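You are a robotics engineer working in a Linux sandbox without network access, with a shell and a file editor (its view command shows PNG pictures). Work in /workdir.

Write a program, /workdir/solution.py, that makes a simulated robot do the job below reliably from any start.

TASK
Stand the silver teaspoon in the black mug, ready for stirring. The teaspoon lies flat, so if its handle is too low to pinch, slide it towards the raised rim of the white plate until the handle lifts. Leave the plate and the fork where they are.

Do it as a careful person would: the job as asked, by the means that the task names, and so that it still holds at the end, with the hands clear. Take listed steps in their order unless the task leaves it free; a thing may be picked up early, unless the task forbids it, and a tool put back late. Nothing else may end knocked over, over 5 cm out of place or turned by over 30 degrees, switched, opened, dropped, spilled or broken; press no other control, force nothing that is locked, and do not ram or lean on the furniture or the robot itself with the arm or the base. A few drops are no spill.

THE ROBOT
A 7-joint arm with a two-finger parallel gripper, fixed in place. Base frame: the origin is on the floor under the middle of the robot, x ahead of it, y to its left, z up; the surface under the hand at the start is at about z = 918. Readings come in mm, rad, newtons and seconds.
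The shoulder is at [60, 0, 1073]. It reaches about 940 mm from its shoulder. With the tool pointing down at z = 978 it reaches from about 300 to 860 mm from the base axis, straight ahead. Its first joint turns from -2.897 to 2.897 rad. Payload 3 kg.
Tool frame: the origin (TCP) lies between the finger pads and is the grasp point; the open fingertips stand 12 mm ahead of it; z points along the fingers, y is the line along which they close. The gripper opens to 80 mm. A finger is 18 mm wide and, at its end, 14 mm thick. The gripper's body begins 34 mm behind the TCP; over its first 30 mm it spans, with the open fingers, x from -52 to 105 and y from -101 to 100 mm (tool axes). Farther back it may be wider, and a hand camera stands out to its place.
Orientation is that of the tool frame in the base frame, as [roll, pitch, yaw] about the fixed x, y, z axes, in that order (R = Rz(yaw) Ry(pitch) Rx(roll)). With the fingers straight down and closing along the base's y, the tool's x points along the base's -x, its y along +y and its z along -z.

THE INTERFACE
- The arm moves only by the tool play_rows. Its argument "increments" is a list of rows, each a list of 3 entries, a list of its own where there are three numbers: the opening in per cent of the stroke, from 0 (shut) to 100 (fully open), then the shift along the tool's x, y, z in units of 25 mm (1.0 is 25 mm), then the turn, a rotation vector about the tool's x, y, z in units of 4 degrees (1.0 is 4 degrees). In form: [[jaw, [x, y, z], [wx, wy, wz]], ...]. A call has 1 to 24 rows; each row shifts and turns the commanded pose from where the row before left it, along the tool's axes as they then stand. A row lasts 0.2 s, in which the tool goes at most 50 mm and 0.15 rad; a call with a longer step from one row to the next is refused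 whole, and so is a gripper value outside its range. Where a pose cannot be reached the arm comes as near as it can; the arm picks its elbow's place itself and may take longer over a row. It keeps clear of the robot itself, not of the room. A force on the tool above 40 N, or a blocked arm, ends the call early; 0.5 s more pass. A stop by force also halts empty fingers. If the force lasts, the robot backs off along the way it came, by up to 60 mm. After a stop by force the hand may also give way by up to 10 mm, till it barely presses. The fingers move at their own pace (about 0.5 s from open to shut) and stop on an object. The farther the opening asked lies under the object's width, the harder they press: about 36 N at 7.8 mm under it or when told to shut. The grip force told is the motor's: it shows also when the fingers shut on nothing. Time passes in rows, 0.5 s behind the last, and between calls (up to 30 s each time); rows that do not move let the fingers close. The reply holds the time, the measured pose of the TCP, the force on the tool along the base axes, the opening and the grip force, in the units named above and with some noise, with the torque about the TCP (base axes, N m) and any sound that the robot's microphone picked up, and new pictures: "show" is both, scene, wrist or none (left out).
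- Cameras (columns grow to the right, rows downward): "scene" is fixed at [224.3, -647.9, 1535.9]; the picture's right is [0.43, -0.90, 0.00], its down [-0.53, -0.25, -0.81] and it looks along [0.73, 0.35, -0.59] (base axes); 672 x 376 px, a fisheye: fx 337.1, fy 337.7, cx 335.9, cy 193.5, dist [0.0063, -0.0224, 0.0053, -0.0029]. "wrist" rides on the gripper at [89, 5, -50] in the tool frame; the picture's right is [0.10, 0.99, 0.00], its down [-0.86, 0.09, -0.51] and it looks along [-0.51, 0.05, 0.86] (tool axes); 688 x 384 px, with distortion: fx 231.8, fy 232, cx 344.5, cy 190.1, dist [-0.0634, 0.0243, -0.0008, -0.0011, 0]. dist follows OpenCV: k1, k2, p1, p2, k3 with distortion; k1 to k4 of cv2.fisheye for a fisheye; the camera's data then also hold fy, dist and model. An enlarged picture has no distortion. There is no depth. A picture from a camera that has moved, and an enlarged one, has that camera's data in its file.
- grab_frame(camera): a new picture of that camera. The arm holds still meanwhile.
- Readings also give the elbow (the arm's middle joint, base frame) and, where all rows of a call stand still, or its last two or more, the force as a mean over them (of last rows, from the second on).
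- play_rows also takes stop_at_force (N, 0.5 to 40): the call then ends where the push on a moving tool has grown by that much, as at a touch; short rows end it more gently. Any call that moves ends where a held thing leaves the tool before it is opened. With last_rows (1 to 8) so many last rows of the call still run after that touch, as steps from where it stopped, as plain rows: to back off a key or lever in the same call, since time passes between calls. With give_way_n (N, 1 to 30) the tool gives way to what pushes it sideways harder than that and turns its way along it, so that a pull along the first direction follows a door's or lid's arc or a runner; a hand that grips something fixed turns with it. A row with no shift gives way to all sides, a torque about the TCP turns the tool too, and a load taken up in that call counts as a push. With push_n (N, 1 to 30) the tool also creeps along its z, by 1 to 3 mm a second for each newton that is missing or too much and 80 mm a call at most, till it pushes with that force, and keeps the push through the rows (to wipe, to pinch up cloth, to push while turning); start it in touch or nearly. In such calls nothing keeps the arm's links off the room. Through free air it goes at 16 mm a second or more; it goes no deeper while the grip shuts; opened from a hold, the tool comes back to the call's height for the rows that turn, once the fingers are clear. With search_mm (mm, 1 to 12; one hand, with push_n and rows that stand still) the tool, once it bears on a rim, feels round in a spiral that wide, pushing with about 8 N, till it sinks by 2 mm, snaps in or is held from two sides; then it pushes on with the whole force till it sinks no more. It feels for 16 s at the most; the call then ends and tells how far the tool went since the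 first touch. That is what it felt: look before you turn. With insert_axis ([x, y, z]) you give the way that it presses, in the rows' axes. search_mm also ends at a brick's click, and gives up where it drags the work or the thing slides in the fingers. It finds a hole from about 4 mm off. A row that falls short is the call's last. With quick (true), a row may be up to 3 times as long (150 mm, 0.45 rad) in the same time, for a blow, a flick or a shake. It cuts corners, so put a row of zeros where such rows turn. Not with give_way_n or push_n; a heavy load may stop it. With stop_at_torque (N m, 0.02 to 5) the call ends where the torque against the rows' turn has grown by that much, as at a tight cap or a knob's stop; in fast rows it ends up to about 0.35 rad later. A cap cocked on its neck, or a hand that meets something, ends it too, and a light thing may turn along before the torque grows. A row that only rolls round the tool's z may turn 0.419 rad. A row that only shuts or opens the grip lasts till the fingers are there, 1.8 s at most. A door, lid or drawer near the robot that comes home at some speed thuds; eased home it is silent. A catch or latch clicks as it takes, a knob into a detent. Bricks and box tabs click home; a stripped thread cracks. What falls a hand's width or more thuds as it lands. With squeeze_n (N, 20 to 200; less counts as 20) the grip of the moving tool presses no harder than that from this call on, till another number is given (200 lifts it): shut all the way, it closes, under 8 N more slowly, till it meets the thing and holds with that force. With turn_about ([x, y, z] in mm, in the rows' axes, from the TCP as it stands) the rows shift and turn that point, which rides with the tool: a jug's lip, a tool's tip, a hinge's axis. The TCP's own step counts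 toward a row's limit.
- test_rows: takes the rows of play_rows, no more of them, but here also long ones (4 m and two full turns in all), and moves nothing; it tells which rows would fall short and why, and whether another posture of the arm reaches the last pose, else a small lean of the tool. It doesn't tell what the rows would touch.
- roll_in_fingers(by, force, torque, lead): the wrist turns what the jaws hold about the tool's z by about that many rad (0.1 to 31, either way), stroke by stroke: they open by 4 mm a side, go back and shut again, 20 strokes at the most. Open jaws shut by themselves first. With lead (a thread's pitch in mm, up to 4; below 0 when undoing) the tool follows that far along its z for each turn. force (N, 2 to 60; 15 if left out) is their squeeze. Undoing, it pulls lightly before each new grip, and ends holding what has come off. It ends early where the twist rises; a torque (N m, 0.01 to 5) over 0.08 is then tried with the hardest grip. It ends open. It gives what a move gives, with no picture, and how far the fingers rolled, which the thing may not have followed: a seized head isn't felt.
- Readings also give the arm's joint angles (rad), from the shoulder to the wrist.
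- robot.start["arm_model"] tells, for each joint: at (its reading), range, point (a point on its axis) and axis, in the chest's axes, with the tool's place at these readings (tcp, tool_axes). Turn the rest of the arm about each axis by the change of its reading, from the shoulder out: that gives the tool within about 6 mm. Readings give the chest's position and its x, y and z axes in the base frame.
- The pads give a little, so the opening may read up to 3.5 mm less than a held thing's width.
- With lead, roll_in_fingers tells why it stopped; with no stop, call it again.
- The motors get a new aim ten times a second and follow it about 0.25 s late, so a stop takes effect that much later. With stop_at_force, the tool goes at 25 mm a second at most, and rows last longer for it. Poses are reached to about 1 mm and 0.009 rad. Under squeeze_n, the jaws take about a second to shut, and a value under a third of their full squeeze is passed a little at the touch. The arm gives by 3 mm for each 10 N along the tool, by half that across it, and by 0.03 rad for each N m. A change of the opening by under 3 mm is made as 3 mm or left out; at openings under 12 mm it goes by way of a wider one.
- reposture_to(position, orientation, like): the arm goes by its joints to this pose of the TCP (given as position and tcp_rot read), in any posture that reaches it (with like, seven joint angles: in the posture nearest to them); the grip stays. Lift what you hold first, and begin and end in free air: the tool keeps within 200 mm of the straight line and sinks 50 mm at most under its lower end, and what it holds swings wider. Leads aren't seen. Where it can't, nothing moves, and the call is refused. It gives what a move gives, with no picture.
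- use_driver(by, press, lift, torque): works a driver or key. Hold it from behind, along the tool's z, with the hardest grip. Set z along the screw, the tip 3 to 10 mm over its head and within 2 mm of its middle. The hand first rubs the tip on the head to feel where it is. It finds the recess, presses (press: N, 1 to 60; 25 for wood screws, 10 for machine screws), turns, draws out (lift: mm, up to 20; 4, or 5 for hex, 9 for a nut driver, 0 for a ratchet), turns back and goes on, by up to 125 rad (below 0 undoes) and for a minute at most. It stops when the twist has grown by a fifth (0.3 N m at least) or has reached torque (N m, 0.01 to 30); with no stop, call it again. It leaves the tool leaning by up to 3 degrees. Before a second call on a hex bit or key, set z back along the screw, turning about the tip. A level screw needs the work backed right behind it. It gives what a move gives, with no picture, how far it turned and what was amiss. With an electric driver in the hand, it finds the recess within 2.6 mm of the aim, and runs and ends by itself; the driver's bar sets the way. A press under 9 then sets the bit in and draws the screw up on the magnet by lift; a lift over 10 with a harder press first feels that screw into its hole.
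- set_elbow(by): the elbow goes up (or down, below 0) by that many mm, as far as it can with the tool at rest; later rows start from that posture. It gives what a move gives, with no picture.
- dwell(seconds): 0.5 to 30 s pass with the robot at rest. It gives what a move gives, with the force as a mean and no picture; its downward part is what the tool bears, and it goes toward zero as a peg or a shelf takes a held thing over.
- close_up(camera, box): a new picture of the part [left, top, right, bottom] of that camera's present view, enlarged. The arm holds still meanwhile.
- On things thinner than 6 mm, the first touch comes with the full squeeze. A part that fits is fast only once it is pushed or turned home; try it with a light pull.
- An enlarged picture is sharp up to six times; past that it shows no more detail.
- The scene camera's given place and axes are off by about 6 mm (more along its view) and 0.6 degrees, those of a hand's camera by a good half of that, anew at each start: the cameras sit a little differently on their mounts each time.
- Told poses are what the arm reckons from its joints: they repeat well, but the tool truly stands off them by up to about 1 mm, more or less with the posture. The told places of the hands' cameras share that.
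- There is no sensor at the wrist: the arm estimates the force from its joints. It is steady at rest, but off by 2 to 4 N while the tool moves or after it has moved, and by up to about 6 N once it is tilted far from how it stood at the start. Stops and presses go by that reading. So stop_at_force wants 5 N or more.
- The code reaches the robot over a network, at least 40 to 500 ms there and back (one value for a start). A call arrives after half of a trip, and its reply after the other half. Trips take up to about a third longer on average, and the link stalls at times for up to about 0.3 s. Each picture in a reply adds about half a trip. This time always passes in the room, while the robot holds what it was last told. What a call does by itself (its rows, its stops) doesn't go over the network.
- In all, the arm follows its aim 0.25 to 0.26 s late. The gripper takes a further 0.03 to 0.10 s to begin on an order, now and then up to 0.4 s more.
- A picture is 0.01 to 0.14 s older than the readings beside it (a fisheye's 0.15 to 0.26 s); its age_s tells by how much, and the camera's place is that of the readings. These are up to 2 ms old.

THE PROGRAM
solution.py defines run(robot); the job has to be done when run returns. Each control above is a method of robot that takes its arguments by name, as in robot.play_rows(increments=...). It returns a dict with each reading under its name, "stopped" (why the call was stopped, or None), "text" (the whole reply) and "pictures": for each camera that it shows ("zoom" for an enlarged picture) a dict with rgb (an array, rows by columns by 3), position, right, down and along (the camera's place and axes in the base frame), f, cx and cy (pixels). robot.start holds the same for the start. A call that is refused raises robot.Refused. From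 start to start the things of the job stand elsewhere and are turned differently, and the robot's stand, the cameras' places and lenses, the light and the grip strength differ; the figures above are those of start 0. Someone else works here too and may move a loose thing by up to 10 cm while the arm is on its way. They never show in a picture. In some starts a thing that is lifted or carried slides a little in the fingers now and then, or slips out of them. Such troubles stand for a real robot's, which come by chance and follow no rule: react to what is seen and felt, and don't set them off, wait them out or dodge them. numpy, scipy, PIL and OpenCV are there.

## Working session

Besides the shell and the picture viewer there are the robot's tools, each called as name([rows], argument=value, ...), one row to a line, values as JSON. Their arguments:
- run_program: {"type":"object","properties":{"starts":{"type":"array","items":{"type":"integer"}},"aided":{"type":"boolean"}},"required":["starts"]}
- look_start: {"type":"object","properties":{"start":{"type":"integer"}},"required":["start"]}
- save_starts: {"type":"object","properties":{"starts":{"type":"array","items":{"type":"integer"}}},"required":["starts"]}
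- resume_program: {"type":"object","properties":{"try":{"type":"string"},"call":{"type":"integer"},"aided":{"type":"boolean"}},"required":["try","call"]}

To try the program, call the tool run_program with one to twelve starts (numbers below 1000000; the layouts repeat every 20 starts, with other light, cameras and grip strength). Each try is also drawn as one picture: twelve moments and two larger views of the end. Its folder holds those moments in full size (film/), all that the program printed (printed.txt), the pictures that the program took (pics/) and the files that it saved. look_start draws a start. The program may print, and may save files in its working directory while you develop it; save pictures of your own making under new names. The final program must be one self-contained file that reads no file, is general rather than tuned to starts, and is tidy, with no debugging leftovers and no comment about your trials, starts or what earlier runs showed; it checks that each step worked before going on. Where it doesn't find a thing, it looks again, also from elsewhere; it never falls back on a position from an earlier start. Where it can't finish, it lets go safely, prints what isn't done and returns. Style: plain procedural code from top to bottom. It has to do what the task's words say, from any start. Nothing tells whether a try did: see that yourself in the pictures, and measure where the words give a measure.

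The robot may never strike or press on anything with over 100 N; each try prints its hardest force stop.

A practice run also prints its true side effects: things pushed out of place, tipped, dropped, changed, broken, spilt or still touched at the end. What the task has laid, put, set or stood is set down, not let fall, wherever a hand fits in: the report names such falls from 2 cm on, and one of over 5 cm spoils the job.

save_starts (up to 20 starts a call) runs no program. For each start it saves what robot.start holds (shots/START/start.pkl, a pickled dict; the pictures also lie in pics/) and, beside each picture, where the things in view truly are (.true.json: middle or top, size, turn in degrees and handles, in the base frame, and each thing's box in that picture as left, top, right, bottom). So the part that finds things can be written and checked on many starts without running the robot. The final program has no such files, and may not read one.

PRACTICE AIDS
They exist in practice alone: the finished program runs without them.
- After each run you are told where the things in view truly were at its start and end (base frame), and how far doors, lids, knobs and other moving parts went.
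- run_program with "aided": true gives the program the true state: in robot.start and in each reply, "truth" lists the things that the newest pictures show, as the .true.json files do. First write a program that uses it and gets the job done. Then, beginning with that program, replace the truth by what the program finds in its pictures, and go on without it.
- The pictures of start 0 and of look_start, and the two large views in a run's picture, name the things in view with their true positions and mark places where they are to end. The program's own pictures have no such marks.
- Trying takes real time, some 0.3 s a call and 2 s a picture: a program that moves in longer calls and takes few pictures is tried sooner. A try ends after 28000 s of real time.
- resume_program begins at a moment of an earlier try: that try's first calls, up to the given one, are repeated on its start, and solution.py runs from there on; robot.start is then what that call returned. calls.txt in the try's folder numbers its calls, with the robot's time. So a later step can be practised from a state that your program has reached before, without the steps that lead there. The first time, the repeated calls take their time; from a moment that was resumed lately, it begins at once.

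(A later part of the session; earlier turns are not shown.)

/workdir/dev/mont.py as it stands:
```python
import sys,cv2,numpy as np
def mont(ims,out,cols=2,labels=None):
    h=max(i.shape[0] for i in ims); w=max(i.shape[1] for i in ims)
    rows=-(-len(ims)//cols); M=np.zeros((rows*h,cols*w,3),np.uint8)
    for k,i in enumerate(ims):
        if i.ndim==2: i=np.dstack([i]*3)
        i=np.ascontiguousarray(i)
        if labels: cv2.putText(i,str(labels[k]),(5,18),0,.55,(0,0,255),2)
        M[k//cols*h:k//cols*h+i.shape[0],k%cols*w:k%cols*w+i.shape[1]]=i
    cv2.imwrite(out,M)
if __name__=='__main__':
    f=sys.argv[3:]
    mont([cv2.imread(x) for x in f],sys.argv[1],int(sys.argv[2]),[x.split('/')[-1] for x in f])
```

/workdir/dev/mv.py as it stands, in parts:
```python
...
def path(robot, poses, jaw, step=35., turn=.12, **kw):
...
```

View /workdir/pics/m.png

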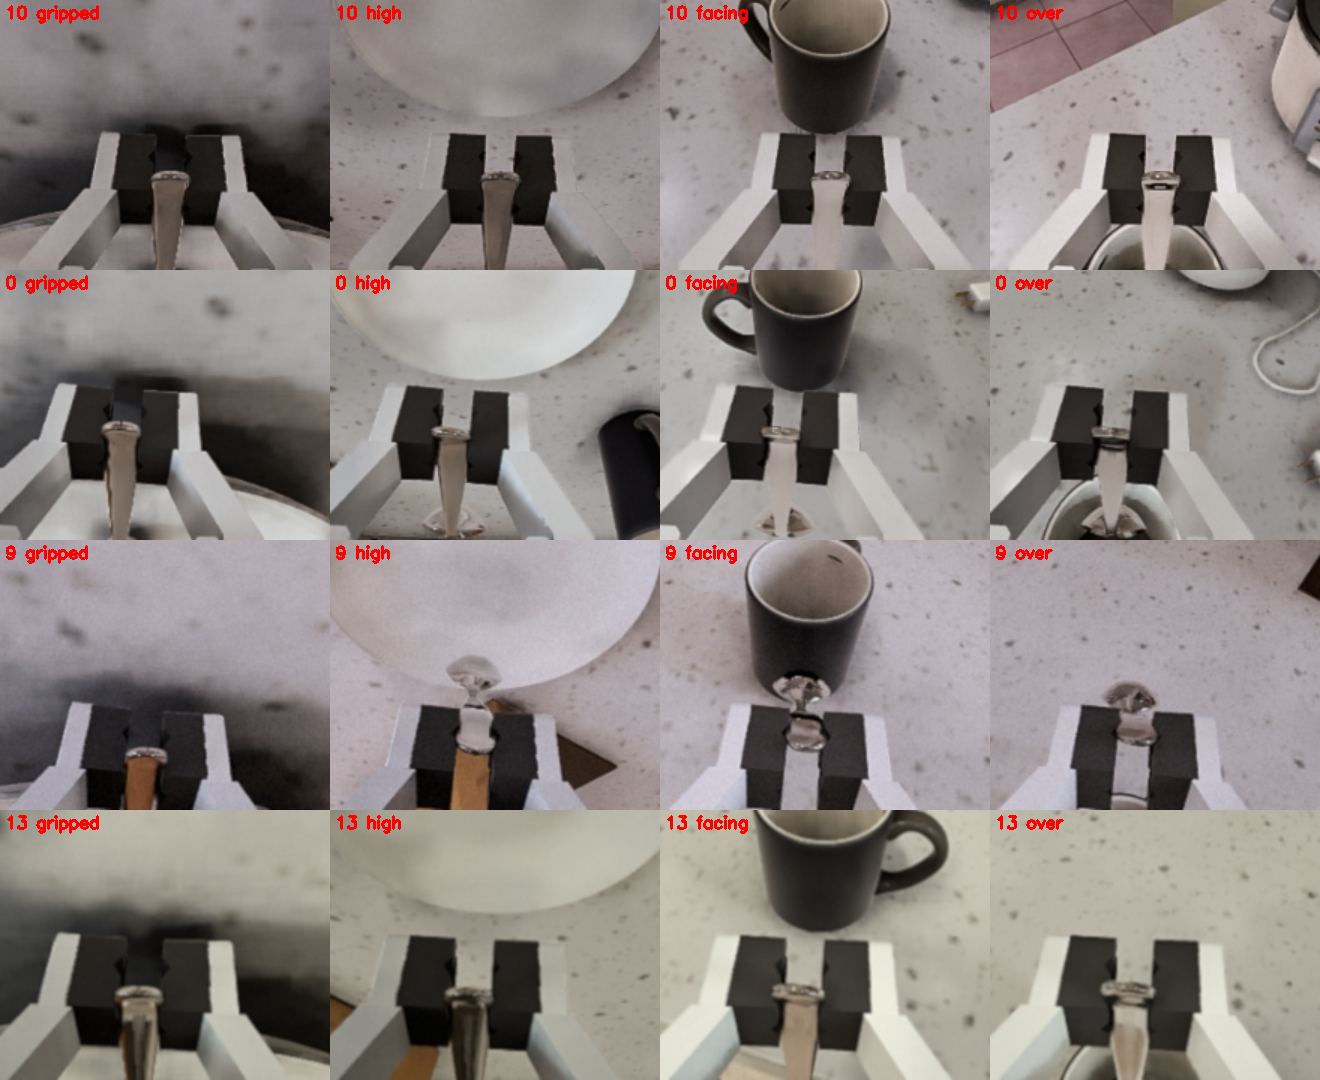

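```bash
cd /workdir; cat > dev/p1_head.py <<'EOF'
"""Stand the teaspoon, bowl down, in the mug.

The wrist camera finds the plate, the spoon and the mug. A handle that lies too low is slid up over
the plate's rim; the spoon is then pinched near the handle's end, turned upright and set down on
the bottom of the mug. Lengths are in mm, angles in degrees and joint angles in rad.
"""
import cv2
import numpy as np
from scipy import ndimage
from scipy.optimize import least_squares, minimize
from scipy.spatial.transform import Rotation

UP = np.array([0.0, 0.0, 1.0])
FINGERTIP = 12.3        # how far the fingertips stand ahead of the TCP
COUNTER_GUESS = 918.0   # only the first guess of the height fit


# ---------------------------------------------------------------- geometry

def turn(axis, degrees):
    return Rotation.from_euler(axis, degrees, degrees=True).as_matrix()


def heading(degrees):
    return np.array([np.cos(np.radians(degrees)), np.sin(np.radians(degrees)), 0.0])


def bearing(vector):
    return np.degrees(np.arctan2(vector[1], vector[0]))


def wrap(degrees):
    return (degrees + 180) % 360 - 180


def apart(a, b):
    """Level distance between points."""
    return np.linalg.norm((np.asarray(a) - b)[..., :2], axis=-1)


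def angle_between(A, B):
    return np.degrees(Rotation.from_matrix(A.T @ B).magnitude())


def tool_frame(azimuth, tilt=0.0, flipped=False):
    """Fingers tilted from straight down towards azimuth; the camera is behind them, or ahead if flipped."""
    return turn("z", azimuth) @ turn("y", 180 - tilt) @ turn("z", 180 if flipped else 0)

EOF
cat > dev/p2_arm.py <<'EOF'

# ---------------------------------------------------------------- arm

def arm_pose(job, joints):
    """TCP, tool frame, and a point on and the direction of each joint's axis."""
    model = job["robot"].start["arm_model"]
    R, shift = np.eye(3), np.array(job["robot"].start["chest position"], float)
    points, axes = [], []
    for axis, point, angle in zip(np.array(model["axis"]), np.array(model["point"]), joints - np.array(model["at"])):
        points.append(R @ point + shift)
        axes.append(R @ axis)
        step = cv2.Rodrigues(axis * angle)[0]
        shift = shift + R @ (point - step @ point)
        R = R @ step
    frame = Rotation.from_matrix(R @ np.array(model["tool_axes"]).T).as_matrix()
    return R @ model["tcp"] + shift, frame, np.array(points), np.array(axes)


def solve_arm(job, p, R, seed):
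    """Joints near seed that reach the pose well inside their ranges, or None."""
    low, high = np.array(job["robot"].start["arm_model"]["range"]).T
    low, high = low + 0.13, high - 0.13
    low[2], high[2] = -0.6, 0.6     # elbow up
    low[3], low[5] = 0.65, 0.3      # elbow and wrist never stretched straight
    joints = np.clip(seed, low, high)
    for _ in range(50):
        at, frame, points, axes = arm_pose(job, joints)
        error = np.r_[p - at, 300 * Rotation.from_matrix(R @ frame.T).as_rotvec()]
        if np.linalg.norm(error) < 1:
            return joints
        J = np.vstack([np.cross(axes, at - points).T, 300 * axes.T])
        ease = np.array([1, 1, 0.1, 1, 1, 1, 1])
        for _ in range(2):
            step = ease * (J.T @ np.linalg.solve((J * ease) @ J.T + 100 * np.eye(6), error))
            ease = ease * ~(((joints <= low) & (step < 0)) | ((joints >= high) & (step > 0)))
        joints = np.clip(joints + step / max(1, np.abs(step).max() / 0.4), low, high)
    return None


def posture(job, poses):
    """Joints for the first pose from which the others follow in turn; the nearest to the present ones."""
    now = np.array(job["now"]["joint angles"])
    swing = np.radians(bearing(poses[0][0]))
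    found = []
    for seed in [now] + [[swing, 0, 0, 2.3, 0, 0.9, roll] for roll in (-2.7, -0.8, 1.1)]:
        first = joints = solve_arm(job, *poses[0], seed)
        for p, R in poses[1:]:
            joints = None if joints is None else solve_arm(job, p, R, joints)
        if joints is not None:
            found.append(first)
    return min(found, key=lambda joints: np.linalg.norm(joints - now), default=None)


def tool(job):
    return np.array(job["now"]["position"], float), Rotation.from_euler("xyz", job["now"]["tcp_rot"]).as_matrix()


def follow(job, poses, step=30.0, twist=7.0, **options):
    """Move through the poses, at most step mm and twist degrees a row. True if the tool got there."""
    p, R = tool(job)
    rows = []
    for goal, frame in poses:
        spin = Rotation.from_matrix(R.T @ frame).as_rotvec()
        count = int(np.ceil(max(1, np.linalg.norm(goal - p) / step, np.degrees(np.linalg.norm(spin)) / twist)))
        for _ in range(count):
            rows.append([job["gap"] / 0.8, (R.T @ (goal - p) / count / 25).tolist(),
                         (np.degrees(spin) / count / 4).tolist()])
            R = R @ Rotation.from_rotvec(spin / count).as_matrix()
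        p = goal
    for first in range(0, len(rows), 24):
        job["now"] = job["robot"].play_rows(increments=rows[first:first + 24], **options)
        if job["now"]["stopped"]:
            return False
    at, frame = tool(job)
    return np.linalg.norm(at - p) < 5 and angle_between(frame, R) < 3


def shift_by(job, offset, **options):
    p, R = tool(job)
    return follow(job, [(p + offset, R)], **options)


def set_gap(job, gap):
    job["gap"] = gap
    shift_by(job, np.zeros(3))


def travel(job, p, R, joints=None):
    """Go straight to p, turning the tool the way round that the joints allow."""
    joints = posture(job, [(p, R)]) if joints is None else joints
    if joints is None:
        return False
    start, now = tool(job)[0], np.array(job["now"]["joint angles"])
    count = int(max(np.linalg.norm(p - start) / 30, np.linalg.norm(joints - now) / 0.12)) + 1
    way = [(start + (p - start) * t, arm_pose(job, now + (joints - now) * t)[1]) for t in np.arange(1, count) / count]
    return follow(job, way + [(p, R)], step=35, twist=8)

EOF
cat > dev/exp.py <<'EOF'
import pickle, builtins
np.set_printoptions(precision=2, suppress=True, linewidth=200)
def print(*a):
    with open('log.txt','a') as f: builtins.print(*a,file=f)
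def truth(r): return {t['name']: t for t in r['truth']}
def run(robot):
    job=dict(robot=robot,now=robot.start,gap=80); T=truth(robot.start); log=[('start',robot.start,robot.start)]
    def look(tag,box=None):
        g=robot.grab_frame(camera='wrist') if box is None else robot.close_up(camera='wrist',box=box)
        t=truth(g); T.update(t); log.append((tag,job['now'],g)); r=job['now']
        p,R=tool(job); s=t.get('teaspoon')
        print('##',tag,r['time_s'],*[(n[:3],*map(int,t[n]['centre']),int(t[n]['yaw']),t[n]['tilt']) for n in ('teaspoon','mug','side plate') if n in t], 'inhand',*([] if s is None else ((R.T@(s['centre']-p)).round(),)), r['gripper_width'], r['stopped'] and 'STOP', np.round(r['joint angles'],1))
    def ck(tag,ok):
        if not ok: print('FAIL',tag,job['now']['stopped'],job['now']['joint angles'])
    azs=(-35,10,55) if bearing(tool(job)[0])<10 else (55,10,-35)
    for az in azs:
        ck('survey',travel(job,heading(az)*390+UP*1250,tool_frame(az/2,-8))); look('survey')
    z=T['side plate']['foot_top_z'][0]
    def at(n):
        c=np.array(T[n]['centre']); c[2]=z
        return c-18*heading(T[n]['yaw']) if n=='mug' else c
    def sight():
        c=at('teaspoon')
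        for a in (-35,35):
            a+=bearing(c)/2
            ck('sight',travel(job,c-heading(a)*35+UP*165,tool_frame(a))); look('sight'); look('zoom',[164,60,524,260])
    m=at('mug'); a=bearing(m)-15
    ck('mugview',travel(job,m-heading(a)*170+UP*240,tool_frame(a,20))); look('mug')
    sight()
    c=at('teaspoon'); yaw=T['teaspoon']['yaw']; u=heading(yaw); R=tool_frame(yaw); pl=at('side plate'); m=at('mug')
    for d in sorted(range(-120,121,10),key=abs):
        G=tool_frame(yaw+d,38,True); g=pl-heading(yaw+d)*119+UP*22
        pts=g+np.array([[0,y,zz] for y in (-100,-50,0,50,100) for zz in (-34,-100)])@G.T
        if apart(pts,m).min()>110 and posture(job,[(g,G),(g+UP*100,G)]) is not None: break
    print('## turn',d)
    g=c+u*3
    ck('a',travel(job,g+UP*130,R)); ck('b',follow(job,[(g+UP*55,R)])); look('hover')
    job['gap']=24; follow(job,[(g+UP*40,R)],step=5)
    follow(job,[(g+UP*24,R)],step=4,stop_at_force=6)
    follow(job,[(g+UP*10,R)],step=.8,stop_at_force=5)
    shift_by(job,UP*1.5); g=tool(job)[0]; set_gap(job,0)
    piv=c+u*45+UP*6; poses=[]; end=pl-heading(yaw+d)*22+UP*6
    for t,a,h in ((0,5,.7),(.25,9,.7),(.5,10,.7),(.75,10,.7),(1,10,.7),(1,8.5,.3)):
        Q=tool_frame(yaw+d*t,-a); poses.append((piv+(end-piv)*t+UP*h+Q@R.T@(g-piv),Q))
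    ck('slide',follow(job,poses,step=5,twist=3))
    set_gap(job,24); shift_by(job,UP*40); job['gap']=80; shift_by(job,UP*80)
    sight()
    c=at('teaspoon'); yaw=T['teaspoon']['yaw']; u=heading(yaw); G=tool_frame(yaw,38,True); g=c-u*52+UP*22
    ck('c',travel(job,g+UP*140,G,posture(job,[(g+UP*140,G),(g,G)])))
    job['gap']=32; ck('d',follow(job,[(g+UP*40,G)])); look('hover2')
    ck('e',follow(job,[(g,G)],step=4,stop_at_force=6)); set_gap(job,0); look('gripped')
    ck('f',follow(job,[(g+UP*20,G),(pl-u*50+UP*140,tool_frame(yaw,0,True))],step=15,twist=5)); look('high')
    m=at('mug'); a=bearing(m)-15; R=tool_frame(a,42)
    if job['now']['gripper_width']>1:
        ck('g',travel(job,pl+UP*180,R)); look('facing')
    if job['now']['gripper_width']>1:
        m=at('mug'); v=(m-pl)/apart(m,pl)
        ck('h',follow(job,[(m-v*130+UP*245,R),(m+UP*245,R)])); look('over')
    if job['now']['gripper_width']>1:
        m=at('mug'); s=np.array(T['teaspoon']['centre'])-tool(job)[0]; lean=np.degrees(np.arctan2(s@heading(a),-s[2])); R=tool_frame(a,42-lean-8); m=m+heading(a)*8
        ck('i',follow(job,[(m+UP*245,R)]))
        ck('j',follow(job,[(m+UP*195,R)],step=5,stop_at_force=7)); look('half')
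        ck('k',follow(job,[(m+UP*142,R)],step=5,stop_at_force=7))
        follow(job,[(m+UP*112,R)],step=1,stop_at_force=5); look('down'); print('## height',tool(job)[0][2]-z)
        set_gap(job,32); shift_by(job,-R[:,2]*50,step=10); job['gap']=80
        ck('mugview',travel(job,m-heading(a)*120+UP*220,tool_frame(a,20))); look('end')
        ck('mugview',travel(job,m-heading(a+45)*120+UP*220,tool_frame(a+45,20))); look('end')
    else:
        job['gap']=80; travel(job,heading(bearing(tool(job)[0]))*390+UP*1250,tool_frame(20,-8)); look('survey'); sight()
    pickle.dump(log, open('log.pkl','wb'))
EOF
cat dev/p1_head.py dev/p2_arm.py dev/exp.py > solution.py
```

```text
(no output)
```

run_program(starts=[7,9,17,19,0,8], aided=true)

```text
start 7: the program ran to its end; ended at 87 s after 56 calls; force stops 0; side effects: none; picture: runs/011_start7/film.png
truly, at the start (base frame, mm): teaspoon middle [463.0, 150.0, 936.0], turned 1.0 degrees; mug middle [458.0, 379.0, 970.0], turned -134.0 degrees; side plate middle [463.0, 150.0, 933.0], turned 1.0 degrees
truly, at the end (base frame, mm): teaspoon middle [492.0, 401.0, 994.0], turned -162.0 degrees; mug middle [458.0, 379.0, 970.0], turned -134.0 degrees; side plate middle [463.0, 150.0, 933.0], turned 1.0 degrees; bamboo stand middle [735.0, 137.0, 1028.0], turned 52.0 degrees

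start 9: the program ran to its end; ended at 75 s after 48 calls; force stops 0; side effects: none; picture: runs/011_start9/film.png
truly, at the start (base frame, mm): teaspoon middle [504.0, 26.0, 921.0], turned 0.0 degrees; mug middle [423.0, 353.0, 955.0], turned -27.0 degrees; side plate middle [504.0, 26.0, 917.0], turned 0.0 degrees
truly, at the end (base frame, mm): teaspoon middle [450.0, 71.0, 927.0], turned -41.0 degrees; mug middle [423.0, 353.0, 955.0], turned -27.0 degrees; side plate middle [504.0, 26.0, 917.0], turned 0.0 degrees; first corner drawer middle [502.0, -43.0, 761.0], slid to 0.0 (shut 0.0, open 380.0); bamboo stand middle [772.0, 43.0, 1031.0], turned 56.0 degrees; fork middle [496.0, -294.0, 919.0], turned -31.0 degrees
truly, parts that move: first corner drawer slides from 0 (shut) to 380 (open) mm: 0 at the start, 0 to 0 on the way, 0 at the end; second corner drawer slides from 0 (shut) to 380 (open) mm: 0 at the start, 0 to 0 on the way, 0 at the end

start 17: the program ran to its end; ended at 89 s after 58 calls; force stops 0; side effects: none; picture: runs/011_start17/film.png
truly, at the start (base frame, mm): teaspoon middle [490.0, 405.0, 919.0], turned 0.0 degrees; mug middle [414.0, 747.0, 953.0], turned -148.0 degrees; side plate middle [490.0, 405.0, 915.0], turned 0.0 degrees
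truly, at the end (base frame, mm): teaspoon middle [442.0, 774.0, 976.0], turned -122.0 degrees; mug middle [414.0, 747.0, 953.0], turned -148.0 degrees; side plate middle [490.0, 405.0, 915.0], turned 0.0 degrees; rice cooker lever middle [687.0, 869.0, 955.0], turned to 0.0 degrees (shut 0.0, open 12.0); rice cooker lid middle [777.0, 899.0, 1051.0], turned 0.0 degrees
truly, parts that move: rice cooker lever turns from 0 (shut) to 12 (open) degrees: 0 at the start, 0 to 0 on the way, 0 at the end

start 19: the program ran to its end; ended at 105 s after 58 calls; force stops 0; side effects: none; picture: runs/011_start19/film.png
truly, at the start (base frame, mm): teaspoon middle [607.0, -447.0, 927.0], turned -7.0 degrees; mug middle [718.0, 33.0, 961.0], turned 16.0 degrees; side plate middle [607.0, -447.0, 924.0], turned -7.0 degrees
truly, at the end (base frame, mm): teaspoon middle [723.0, 23.0, 986.0], turned 162.0 degrees; mug middle [718.0, 33.0, 961.0], turned 16.0 degrees; side plate middle [607.0, -447.0, 924.0], turned -7.0 degrees; rice cooker lever middle [874.0, 109.0, 964.0], turned to 0.0 degrees (shut 0.0, open 12.0); third corner drawer middle [671.0, 93.0, 767.0], slid to 0.0 (shut 0.0, open 380.0); rice cooker lid middle [968.0, 127.0, 1059.0], turned -7.0 degrees; rice cooker pot middle [968.0, 127.0, 993.0], turned -7.0 degrees; rice cooker middle [964.0, 126.0, 974.0], turned -79.0 degrees
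truly, parts that move: rice cooker lever turns from 0 (shut) to 12 (open) degrees: 0 at the start, 0 to 0 on the way, 0 at the end; third corner drawer slides from 0 (shut) to 380 (open) mm: 0 at the start, 0 to 0 on the way, 0 at the end; second corner drawer slides from 0 (shut) to 380 (open) mm: 0 at the start, 0 to 0 on the way, 0 at the end; first corner drawer slides from 0 (shut) to 380 (open) mm: 0 at the start, 0 to 0 on the way, 0 at the end

start 0: the program ran to its end; ended at 113 s after 59 calls; force stops 0; side effects: none; picture: runs/011_start0/film.png
truly, at the start (base frame, mm): teaspoon middle [419.0, 458.0, 931.0], turned 3.0 degrees; mug middle [581.0, 629.0, 965.0], turned -167.0 degrees; side plate middle [419.0, 458.0, 928.0], turned 3.0 degrees; fork middle [431.0, 248.0, 929.0], turned -17.0 degrees
truly, at the end (base frame, mm): teaspoon middle [617.0, 645.0, 989.0], turned -140.0 degrees; mug middle [581.0, 629.0, 965.0], turned -167.0 degrees; side plate middle [419.0, 458.0, 928.0], turned 3.0 degrees; rice cooker plug middle [778.0, 727.0, 929.0], turned 109.0 degrees; fork middle [431.0, 248.0, 929.0], turned -17.0 degrees; bamboo stand middle [790.0, 219.0, 1041.0], turned 5.0 degrees
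truly, parts that move: rice cooker lever turns from 0 (shut) to 12 (open) degrees: 0 at the start, 0 to 0 on the way, 0 at the end

start 8: the program ran to its end; ended at 82 s after 57 calls; force stops 0; side effects: none; picture: runs/011_start8/film.png
truly, at the start (base frame, mm): teaspoon middle [443.0, 255.0, 930.0], turned 3.0 degrees; mug middle [434.0, 589.0, 964.0], turned 28.0 degrees; side plate middle [443.0, 255.0, 926.0], turned 3.0 degrees; fork middle [390.0, 9.0, 927.0], turned 57.0 degrees
truly, at the end (base frame, mm): teaspoon middle [436.0, 593.0, 987.0], turned -142.0 degrees; mug middle [434.0, 589.0, 964.0], turned 28.0 degrees; side plate middle [443.0, 255.0, 926.0], turned 3.0 degrees
truly, parts that move: second corner drawer slides from 0 (shut) to 380 (open) mm: 0 at the start, 0 to 0 on the way, 0 at the end; rice cooker lever turns from 0 (shut) to 12 (open) degrees: 0 at the start, 0 to 0 on the way, 0 at the end
```

```bash
cd /workdir; for s in 7 9 17 19 0 8; do echo $s; egrep 'FAIL|turn|gripped|high|over |down' runs/011_start$s/log.txt | grep -v hover | sed "s/('mug[^)]*)//; s/('sid[^)]*)//; s/'tea', //; s/\. / /g; s/  */ /g" ; done; python3 - <<'EOF'
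import sys; sys.path.insert(0,'/workdir/dev')
import pickle,cv2,numpy as np
from mont import mont
L=pickle.load(open(f'runs/011_start8/log.pkl','rb'))
sel=[1,2,4,5,6,9,10,14,16,17,18,19,20,21,22]
mont([cv2.resize(list(L[i][2]['pictures'].values())[0]['rgb'][...,::-1],None,fx=.66,fy=.66,interpolation=cv2.INTER_AREA) for i in sel],'pics/m.png',3,[L[i][0] for i in sel])
EOF
```

```text
7
## turn -30
## gripped 54.6 (406, 182, 943, -29, 9) inhand [40 1 33.] 9.3 None [ 1.4 -0.4 -0.6 2.8 -1.2 0.9 -0.9]
## high 57.6 (453, 154, 1029, -30, 46) inhand [40 1 34.] 9.3 None [ 1.5 -0.7 -0.9 2.5 -0.6 1.2 -1.7]
## over 66.2 (464, 390, 1116, -168, 87) inhand [40 0 34.] 9.3 None [ 0.5 -0.3 0.2 2.4 -0.4 0.4 0.7]
## down 77.5 (471, 393, 999, -170, 87) inhand [41 0 34.] 9.3 STOP [ 0.3 -0.1 0.4 2.4 -1 0.2 1.2]
9
## turn -40
## gripped 60.0 (453, 70, 927, -41, 8) inhand [39 1 33.] 9.2 None [ 0.8 -0.3 -0.4 2.9 -1.3 0.7 -0.9]
FAIL f stopped in row 5: the held thing left the tool; the commanded pose is now the measured one [0.864, -0.504, -0.539, 2.829, -1.051, 0.791, -1.306]
## high 61.9 (450, 71, 927, -41, 7) inhand [ 5 1 56.] 0.0 STOP [ 0.9 -0.5 -0.5 2.8 -1.1 0.8 -1.3]
17
FAIL mugview None [1.063, 0.213, 0.176, 1.714, -0.237, 0.913, 0.552]
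## turn 0
## gripped 59.5 (420, 405, 925, 0, 8) inhand [39 0 34.] 9.1 None [ 0.9 0.1 0.1 2.5 -1.2 0.6 -1.1]
## high 62.6 (479, 405, 1011, 0, 45) inhand [39 0 34.] 9.1 None [ 0.8 0 0 2.1 0 1 -2.3]
FAIL g None [0.805, 0.047, 0.012, 2.08, 0.003, 1.014, -2.323]
## over 69.6 (425, 751, 1098, -109, 87) inhand [39 -1 33.] 8.6 None [ 1.3 0.6 -0.2 1.2 -0.2 0.6 0.5]
## down 80.7 (431, 756, 982, -113, 87) inhand [39 -1 34.] 8.6 STOP [ 1.3 0.8 -0.2 1.3 -0.2 0.4 0.6]
19
## turn 0
## gripped 64.6 (543, -438, 934, -8, 8) inhand [41 -1 33.] 9.2 None [-0.8 0.3 0 2.2 1.3 0.4 1.4]
## high 68.7 (596, -447, 1022, -9, 45) inhand [40 -0 33.] 9.2 None [ 0.2 0.9 -1.4 1.6 0.9 1.4 2.1]
## over 82.3 (693, 31, 1107, 154, 88) inhand [40 1 33.] 9.2 None [ 0.5 -0 -0.4 2.1 -0.5 0.4 0.7]
## down 94.9 (702, 29, 991, 148, 88) inhand [39 1 33.] 9.2 STOP [ 0.6 0.2 -0.6 2.2 -0.7 0.1 0.9]
0
## turn 0
## gripped 72.2 (353, 455, 937, 3, 8) inhand [39 -1 35.] 8.7 None [ 0.5 0.1 0.7 2.4 -1.1 0.7 -1.1]
## high 75.8 (408, 457, 1024, 3, 46) inhand [39 0 34.] 8.5 None [ 0.4 0 0.6 2.1 -0 1 -2.2]
## over 88.1 (596, 629, 1110, -128, 87) inhand [39 -1 35.] 8.5 None [ 0.4 0.7 0.7 1.2 -0.9 0.8 0.8]
## down 101.7 (601, 632, 994, -138, 86) inhand [39 -1 35.] 8.5 STOP [ 0.5 0.8 0.6 1.3 -1 0.6 0.9]
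8
## turn -10
## gripped 52.6 (377, 264, 936, -7, 8) inhand [39 -0 34.] 9.1 None [ 0.7 -0.3 0.2 2.9 -1.2 0.5 -1.1]
## high 55.2 (433, 257, 1022, -7, 46) inhand [40 -0 35.] 9.1 None [ 1.1 -0.4 -0.4 2.5 -0.2 1 -2.2]
## over 63.0 (413, 576, 1111, -153, 88) inhand [40 -0 35.] 9.1 None [-0.1 0.2 1.1 1.9 -0.8 0.5 0.9]
## down 73.2 (418, 580, 993, -142, 86) inhand [40 -0 34.] 9.1 STOP [ 0.2 0.4 0.9 2 -1.2 0.5 1.2]
```

View /workdir/pics/m.png

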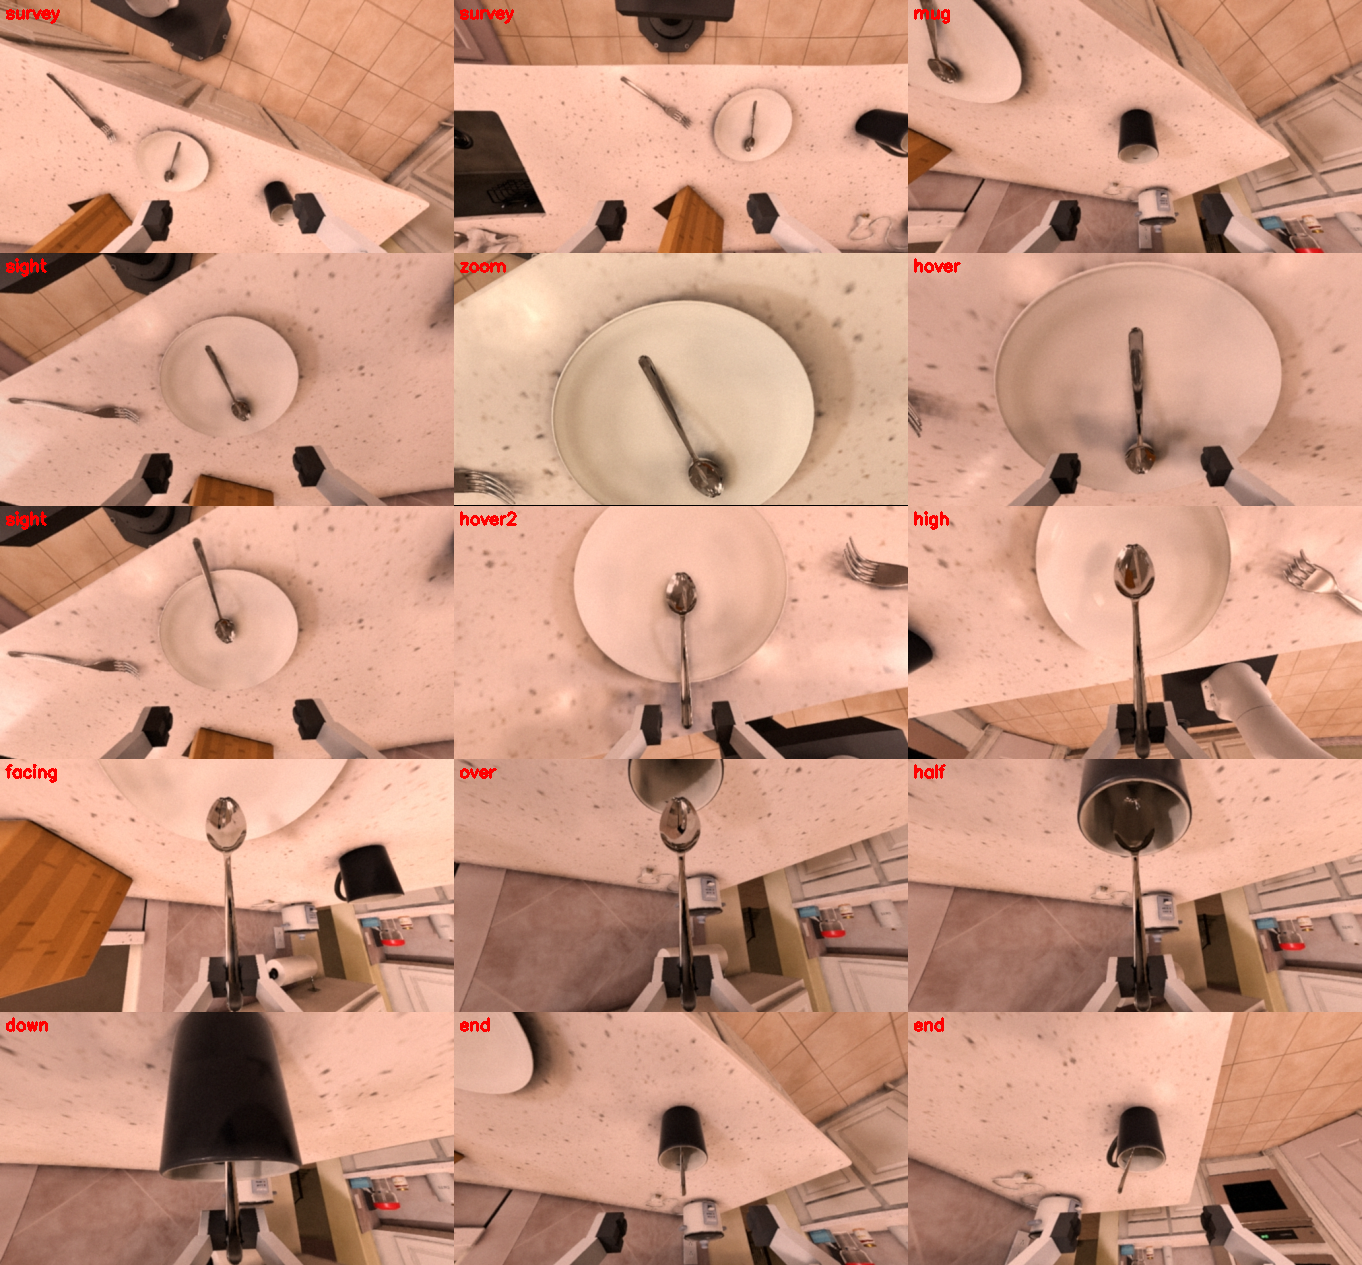

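```bash
cd /workdir; cat > dev/p3_cam.py <<'EOF'

# ---------------------------------------------------------------- camera

def make_view(job, picture):
    view = {"fy": picture["f"], "dist": np.zeros(5), **picture}
    view["axes"] = np.array([picture["right"], picture["down"], picture["along"]])
    view["light"] = np.log(picture["rgb"].astype(np.float32).mean(axis=2) + 20)
    view["slopes"] = {}
    view["clear"] = np.ones(view["light"].shape, np.float32)
    p, R = tool(job)
    inner = job["now"]["gripper_width"] / 2
    for side in (-1, 1):
        finger = [(x, side * (inner + y), z) for x in (-14, 14) for y, z in ((-3, 15), (19, 15), (3, -25), (34, -25))]
        pixels = project(job, view, p + np.array(finger) @ R.T)[0]
        cv2.fillConvexPoly(view["clear"], cv2.convexHull(pixels.astype(np.int32)), 0)
    return view


def look(job):
    return make_view(job, job["robot"].grab_frame(camera="wrist")["pictures"]["wrist"])


def camera_pose(job, view):
    """The camera's place and axes, corrected by the fitted error of its mount."""
    return view["position"] + job["mount"][:3] @ view["axes"], cv2.Rodrigues(job["mount"][3:])[0] @ view["axes"]


def project(job, view, points):
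    """Pixels of base-frame points, and whether they are in the picture."""
    eye, axes = camera_pose(job, view)
    local = (points - eye) @ axes.T
    depth = np.maximum(local[..., 2], 1)
    x, y = local[..., 0] / depth, local[..., 1] / depth
    k1, k2, p1, p2, k3 = view["dist"]
    r2 = np.minimum(x * x + y * y, 3.5)
    gain = 1 + r2 * (k1 + r2 * (k2 + r2 * k3))
    u = view["cx"] + view["f"] * (x * gain + 2 * p1 * x * y + p2 * (r2 + 2 * x * x))
    v = view["cy"] + view["fy"] * (y * gain + 2 * p2 * x * y + p1 * (r2 + 2 * y * y))
    rows, columns = view["light"].shape
    return np.stack([u, v], -1), (depth > 1) & (r2 < 3.5) & (u > 1) & (u < columns - 2) & (v > 1) & (v < rows - 2)


def sample(image, pixels):
    grid = np.clip(pixels, -9, 9999).astype(np.float32).reshape(-1, pixels.shape[-2], 2)
    values = cv2.remap(image, grid, None, cv2.INTER_LINEAR, borderMode=cv2.BORDER_REPLICATE)
    return values.reshape(pixels.shape[:-1] + image.shape[2:])


def seen_at(job, view, points, layer="light"):
    """What the picture shows at the points, and whether they are in view and not behind a finger."""
    pixels, inside = project(job, view, points)
    return sample(view[layer], pixels), inside & (sample(view["clear"], pixels) > 0.9)


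def level_grid(centre, half, pitch, height):
    steps = np.arange(-half, half + 1e-6, pitch)
    x, y = np.meshgrid(centre[0] + steps, centre[1] + steps, indexing="ij")
    return np.dstack([x, y, np.full_like(x, height)])


def aim_point(job, view):
    """Where the middle of the picture meets the counter."""
    return view["position"] + view["along"] * (view["position"][2] - job["counter"]) / max(-view["along"][2], 0.5)


def match_speckles(job, first, second):
    """Sight lines of both cameras to the same patches of the counter."""
    pitch, half, slack = 1.25, 18, 20
    grid = level_grid((aim_point(job, first) + aim_point(job, second)) / 2, 320, pitch, job["counter"])
    tops, usable = [], True
    for view in (first, second):
        light, seen = seen_at(job, view, grid)
        tops.append(cv2.GaussianBlur(light, (0, 0), 1) - cv2.GaussianBlur(light, (0, 0), 3.5))
        smooth = cv2.GaussianBlur(light, (0, 0), 3)
        even = ndimage.maximum_filter(smooth, 9) - ndimage.minimum_filter(smooth, 9) < 0.2
        usable = usable & ndimage.minimum_filter(seen & even, 2 * half + 1)
    pairs = []
    places = range(half + slack, len(grid) - half - slack, 24)
    for i, j in ((i, j) for i in places for j in places if usable[i, j]):
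        reach = half + slack
        fit = cv2.matchTemplate(tops[1][i - reach:i + reach + 1, j - reach:j + reach + 1],
                                tops[0][i - half:i + half + 1, j - half:j + half + 1], cv2.TM_CCOEFF_NORMED)
        a, b = np.unravel_index(fit.argmax(), fit.shape)
        if fit[a, b] > 0.7 and 0 < min(a, b) and max(a, b) < 2 * slack and (fit > 0.8 * fit[a, b]).sum() < 16:
            fine = [(line[0] - line[2]) / (2 * (line[0] - 2 * line[1] + line[2]) - 1e-9)
                    for line in (fit[a - 1:a + 2, b], fit[a, b - 1:b + 2])]
            pairs.append([grid[i, j], grid[i, j] + pitch * np.array([a + fine[0] - slack, b + fine[1] - slack, 0])])
    lines = []
    for view, points in zip((first, second), np.reshape(pairs, (-1, 2, 3)).swapaxes(0, 1)):
        eye, axes = camera_pose(job, view)
        lines.append((view, (points - eye) @ axes.T))
    return lines


def calibrate(job, pairs):
    """Fit the counter's height and the camera's mounting error so that all views agree on the speckles."""
    job["matches"] += [match_speckles(job, *pair) for pair in pairs]

    def misfit(x):
        errors = [x[:3] / 4, x[3:6] / 0.008, [(x[6] - COUNTER_GUESS) / 20]]
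        for match in job["matches"]:
            spots = []
            for view, lines in match:
                eye, axes = camera_pose({"mount": x[:6]}, view)
                rays = lines @ axes
                spots.append(eye[:2] + rays[:, :2] * (x[6] - eye[2]) / rays[:, 2:])
            errors.append((spots[0] - spots[1]).ravel())
        return np.concatenate(errors)

    x = np.r_[job["mount"], job["counter"]]
    for loss, scale in (("soft_l1", 2.0), ("cauchy", 1.0)):
        x = least_squares(misfit, x, loss=loss, f_scale=scale, x_scale=[1, 1, 1, 0.003, 0.003, 0.003, 1]).x
    job["mount"], job["counter"] = x[:6], x[6]

EOF
cat > dev/off.py <<'EOF'
import sys,pickle,glob,time,os
sys.path.insert(0,'/workdir/dev')
from mont import mont
for f in sorted(glob.glob('/workdir/dev/p[0-9]_*.py')): exec(compile(open(f).read(),f,'exec'))
np.set_printoptions(precision=2, suppress=True, linewidth=200)
def truth(r): return {t['name']: t for t in r['truth']}
def load(run):
    L=pickle.load(open(f'/workdir/runs/{run}/log.pkl','rb'))
    job=dict(mount=np.zeros(6),counter=918.,matches=[]); V=[]; T={}
    for tag,r,g in L:
        job['now']=r; pics=g['pictures']; v=make_view(job,pics.get('wrist',pics.get('zoom'))); T={**T,**truth(g)}
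        v.update(tag=tag,now=r,T=T); V.append(v)
    return job,V
def calibrated(run):
    job,V=load(run); f=f'/workdir/runs/{run}/cal.pkl'; f='/tmp/cal_'+run
    if not os.path.exists(f):
        calibrate(job,[(V[1],V[2]),(V[2],V[3])]); calibrate(job,[(V[4],V[1]),(V[5],V[7]),(V[5],V[2])])
        pickle.dump((job['mount'],job['counter']),open(f,'wb'))
    job['mount'],job['counter']=pickle.load(open(f,'rb'))
    return job,V
EOF
cat > dev/t.py <<'EOF'
from off import *
for s in (7,9,17,19,0,8):
    job,V=load(f'011_start{s}'); z=V[3]['T']['mug']['foot_top_z'][0]
    for prs in ([(1,2),(2,3)],[(4,1),(5,7),(5,2)],[(10,12)]):
        t=time.time(); calibrate(job,[(V[a],V[b]) for a,b in prs])
        print(s,[len(m[0][1]) for m in job['matches']],job['mount'][:3],np.degrees(job['mount'][3:]),round(job['counter']-z,1),round(time.time()-t,1))
EOF
cd dev; python3 t.py
```

```text
7 [97, 105] [3.84 2.45 0.8 ] [-0.14  0.11  0.18] -1.9 0.1
7 [97, 105, 72, 44, 59] [ 2.37  1.35 -1.07] [-0.15  0.14  0.11] 0.5 0.2
7 [97, 105, 72, 44, 59, 49] [ 2.69  1.44 -1.11] [-0.15  0.14  0.12] 0.6 0.1
9 [51, 85] [ 6.39 -3.67 -0.95] [-0.09 -0.14  0.46] 2.4 0.1
9 [51, 85, 84, 40, 65] [ 1.97 -4.72  0.78] [-0.03 -0.04  0.16] 0.5 0.1
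9 [51, 85, 84, 40, 65, 45] [ 1.97 -4.59  0.74] [-0.04 -0.03  0.16] 0.6 0.1
17 [100, 192] [ 0.79  5.65 -0.01] [ 0.03 -0.14 -0.06] -3.0 0.1
17 [100, 192, 62, 55, 52] [ 2.65 -0.85 -1.78] [ 0.04 -0.28  0.21] -0.6 0.2
17 [100, 192, 62, 55, 52, 53] [ 2.16 -1.92 -1.21] [ 0.08 -0.3   0.21] -1.4 0.1
19 [100, 26] [ 1.78  0.01 -0.04] [-0.12 -0.35  0.02] -0.1 0.1
19 [100, 26, 86, 29, 3] [ 1.89 -3.06  0.97] [-0.11 -0.36  0.04] -1.0 0.1
19 [100, 26, 86, 29, 3, 31] [ 2.01 -3.09  0.97] [-0.1  -0.37  0.05] -0.9 0.1
0 [150, 209] [2.23 1.46 0.58] [ 0.28  0.43 -0.17] -0.9 0.1
0 [150, 209, 47, 35, 49] [-0.41  0.49 -1.01] [ 0.29  0.46 -0.33] 0.9 0.1
0 [150, 209, 47, 35, 49, 36] [-0.33  0.33 -1.1 ] [ 0.29  0.46 -0.33] 1.0 0.1
8 [63, 103] [3.8  1.07 0.07] [ 0.02 -0.2  -0.17] -8.1 0.1
8 [63, 103, 41, 37, 42] [ 0.49 -1.75 -6.57] [ 0.26 -0.18 -0.34] -0.3 0.1
8 [63, 103, 41, 37, 42, 41] [ 0.34 -2.32 -6.39] [ 0.28 -0.18 -0.34] -0.5 0.1
```

```bash
cd /workdir; cat > dev/p4_fit.py <<'EOF'

# ---------------------------------------------------------------- outlines

# Along the spoon, from the handle's end to the bowl's tip: place, half width, height of edge and of underside.
SPOON = np.array([(-70, 0.0, 3.2, 2.0), (-69, 2.6, 3.1, 1.8), (-66, 4.3, 2.5, 1.0), (-56, 4.6, 1.5, 0.0),
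                  (-42, 4.2, 3.0, 1.5), (-20, 3.3, 7.0, 5.5), (10, 2.0, 12.0, 10.5), (20, 2.0, 13.0, 11.5),
                  (24, 3.0, 12.5, 10.5), (26, 7.0, 12.0, 7.0), (30, 11.0, 11.8, 3.0), (36, 13.7, 11.5, 0.5),
                  (44, 14.5, 11.0, 0.0), (52, 13.7, 10.6, 0.7), (60, 11.0, 10.2, 3.0), (66, 7.3, 10.0, 6.0),
                  (69, 4.0, 10.0, 8.0), (70, 0.0, 10.0, 9.0)])


def spoon_profile(along):
    return [np.interp(along, SPOON[:, 0], column) for column in SPOON.T[1:]]


def spoon_outline():
    """Points on the spoon's edge in its own frame, each paired with a point a little further along the edge."""
    run = np.r_[0, np.cumsum(np.linalg.norm(np.diff(SPOON[:, :2], axis=0), axis=1))]
    steps = np.r_[0.5:8:1.5, 10:92:5, 94:run[-1] - 0.5:2.5][:, None] + [-0.4, 0.4]
    side = np.stack([np.interp(steps, run, column) for column in SPOON.T[:3]], -1)
    return np.concatenate([side, side * [1, -1, 1]])


def spoon_points(poses, local):
    """Points of the spoon's frame at poses (x, y, z, roll, pitch, yaw)."""
    poses = np.atleast_2d(poses)
    points = np.reshape(local, (-1, 3)) @ turn("xyz", poses[:, 3:]).swapaxes(1, 2) + poses[:, None, :3]
    return points.reshape(len(poses), *np.shape(local))


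def rim_outline(rims, count=60):
    """Paired points on level circles (x, y, z, radius)."""
    rims = np.atleast_2d(rims)[:, None, None]
    angles = np.arange(count)[:, None] * 2 * np.pi / count + [0, 0.01]
    return rims[..., :3] + rims[..., 3:] * np.stack([np.cos(angles), np.sin(angles), 0 * angles], -1)


def slopes(light, blur):
    """The brightness gradient, scaled so that a sharp edge reads as its contrast."""
    smooth = cv2.GaussianBlur(light, (0, 0), blur)
    return np.dstack(np.gradient(smooth)[::-1]) * np.float32(2.5 * blur)


def edge_support(job, view, outlines, blur, faint):
    """For each outline point, how well an edge in the picture runs along it (-1 to 1), and whether it is seen."""
    if blur not in view["slopes"]:
        view["slopes"][blur] = np.dstack([slopes(view["light"], blur), view["clear"]])
    pixels, inside = project(job, view, outlines)
    along = pixels[..., 1, :] - pixels[..., 0, :]
    along /= np.linalg.norm(along, axis=-1, keepdims=True) + 1e-9
    du, dv, clear = np.moveaxis(sample(view["slopes"][blur], pixels.mean(axis=-2)), -1, 0)
    across, lengthwise = dv * along[..., 0] - du * along[..., 1], du * along[..., 0] + dv * along[..., 1]
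    size = np.hypot(du, dv) + 1e-6
    seen = inside[..., 0] & (clear > 0.9)
    return seen * (np.abs(across) - np.abs(lengthwise)) / (size + faint), seen


def edge_score(job, views, outlines, blur=1.0, faint=0.1):
    total = 0
    for view in views:
        support, seen = edge_support(job, view, outlines, blur, faint)
        total = total + support.sum(axis=-1) / np.maximum(seen.sum(axis=-1), 0.7 * seen.shape[-1])
    return total / len(views)


def climb(score, start, spread, rounds=8):
    """Search round start for the best score, drawing each round's guesses like the best of the round before."""
    chance = np.random.default_rng(0)
    guesses = start + np.vstack([0 * start, chance.normal(size=(300, len(start))) * spread])
    for _ in range(rounds):
        best = guesses[np.argsort(-score(guesses))[:20]]
        scatter = chance.normal(size=(140, len(best))) @ (best - best.mean(axis=0)) / np.sqrt(len(best))
        guesses = np.vstack([best[:5], best[chance.integers(5, size=140)] + 0.8 * scatter])
    return guesses[np.argmax(score(guesses))]

EOF
cat > dev/t.py <<'EOF'
from off import *
ims=[]
for s in (7,17,8):
    job,V=calibrated(f'011_start{s}'); z=V[3]['T']['mug']['foot_top_z'][0]
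    for ids in ((6,8),(11,13)):
        vs=[V[i] for i in ids]; T=vs[0]['T']; sp=T['teaspoon']
        x0=np.r_[np.array(sp['centre'])-turn('xyz',[0,sp['tilt'],sp['yaw']])[:,2]*7,0,sp['tilt'],sp['yaw']]; O=spoon_outline()
        t=time.time()
        x=climb(lambda X:edge_score(job,vs,spoon_points(X,O),2.5,.3),x0,[3,3,3,3,3,3])
        x=climb(lambda X:edge_score(job,vs,spoon_points(X,O),1.2,.3),x,[1,1,1,2,1,1])
        print(s,x-x0,edge_score(job,vs,spoon_points(x,O)),round(time.time()-t,2))
        vs=[V[i-1] for i in ids]; p0=np.r_[T['side plate']['centre'][:2],z+20,99]
        p=climb(lambda X:edge_score(job,vs,rim_outline(X),1.,.1),p0,[2,2,2,2]); print('   plate',p-p0,edge_score(job,vs,rim_outline(p)))
        if ids[0]==6:
          for v in (V[6],V[9]):
            X,Y=np.meshgrid(np.arange(-80,80,.25),np.arange(-20,20,.25)); P=np.dstack([X,Y,spoon_profile(X)[1]])
            im=np.ascontiguousarray(seen_at(job,v,spoon_points(x,P)[0],'rgb')[0][...,::-1])
            for q in O.mean(1): cv2.circle(im,(int((q[0]+80)*4),int((q[1]+20)*4)),1,(0,255,0),-1)
            ims.append(im)
    v=[v for v in V if v['tag']=='high'][0]; sp=v['T']['teaspoon']
    x0=np.r_[np.array(sp['centre'])-turn('xyz',[0,sp['tilt'],sp['yaw']])[:,2]*7,0,sp['tilt'],sp['yaw']]
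    x=climb(lambda X:edge_score(job,[v],spoon_points(X,O),1.5,.3),x0,[2,2,2,2,2,2]); print('   hand',x-x0,edge_score(job,[v],spoon_points(x,O)))
    vs=[v for v in V if v['tag'] in('mug','end')]; m=v['T']['mug']; p0=np.r_[(np.array(m['centre'])-19*heading(m['yaw']))[:2],z+95,38]
    p=climb(lambda X:edge_score(job,vs,rim_outline(X),1.,.3),p0,[2,2,2,2]); print('   mug',p-p0,edge_score(job,vs,rim_outline(p)))
mont(ims,'/workdir/pics/m.png',2)
EOF
cd dev; python3 t.py
```

```text
7 [ 0.45 -0.44  1.65 -2.8   0.29  0.04] [0.58] 0.15
   plate [-0.19 -0.21  1.09  0.53] [0.58]
7 [ 0.27 -0.61  0.76  0.54 -0.35  0.33] [0.56] 0.15
   plate [0.06 0.11 1.02 0.52] [0.56]
   hand [ 1.48 -0.17  0.95  1.75  0.11  0.  ] [0.61]
   mug [-1.17 -1.22 -1.14 -0.82] [0.55]
17 [ 1.06  1.31  0.43 -1.86  0.14  0.27] [0.53] 0.14
   plate [-0.11  0.94  1.37 -0.07] [0.58]
17 [ 2.07  1.61 -0.09  2.64 -0.27  0.11] [0.55] 0.14
   plate [-0.22  1.06  0.95 -0.  ] [0.58]
   hand [ 0.04 -0.9  -0.32  1.48  0.66 -0.37] [0.67]
   mug [-1.68 -0.84 -0.86 -1.28] [0.49]
8 [ 1.41 -0.21  1.05 -2.19  0.65 -0.28] [0.57] 0.15
   plate [1.04 0.35 0.33 0.81] [0.46]
8 [ 2.   -0.96  1.28 -2.46 -0.22 -0.49] [0.54] 0.15
   plate [0.22 0.1  0.81 0.36] [0.45]
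   hand [ 0.67  0.2  -0.35 -0.98  0.25  0.02] [0.65]
   mug [ 1.86  0.11 -1.01 -0.78] [0.48]
```

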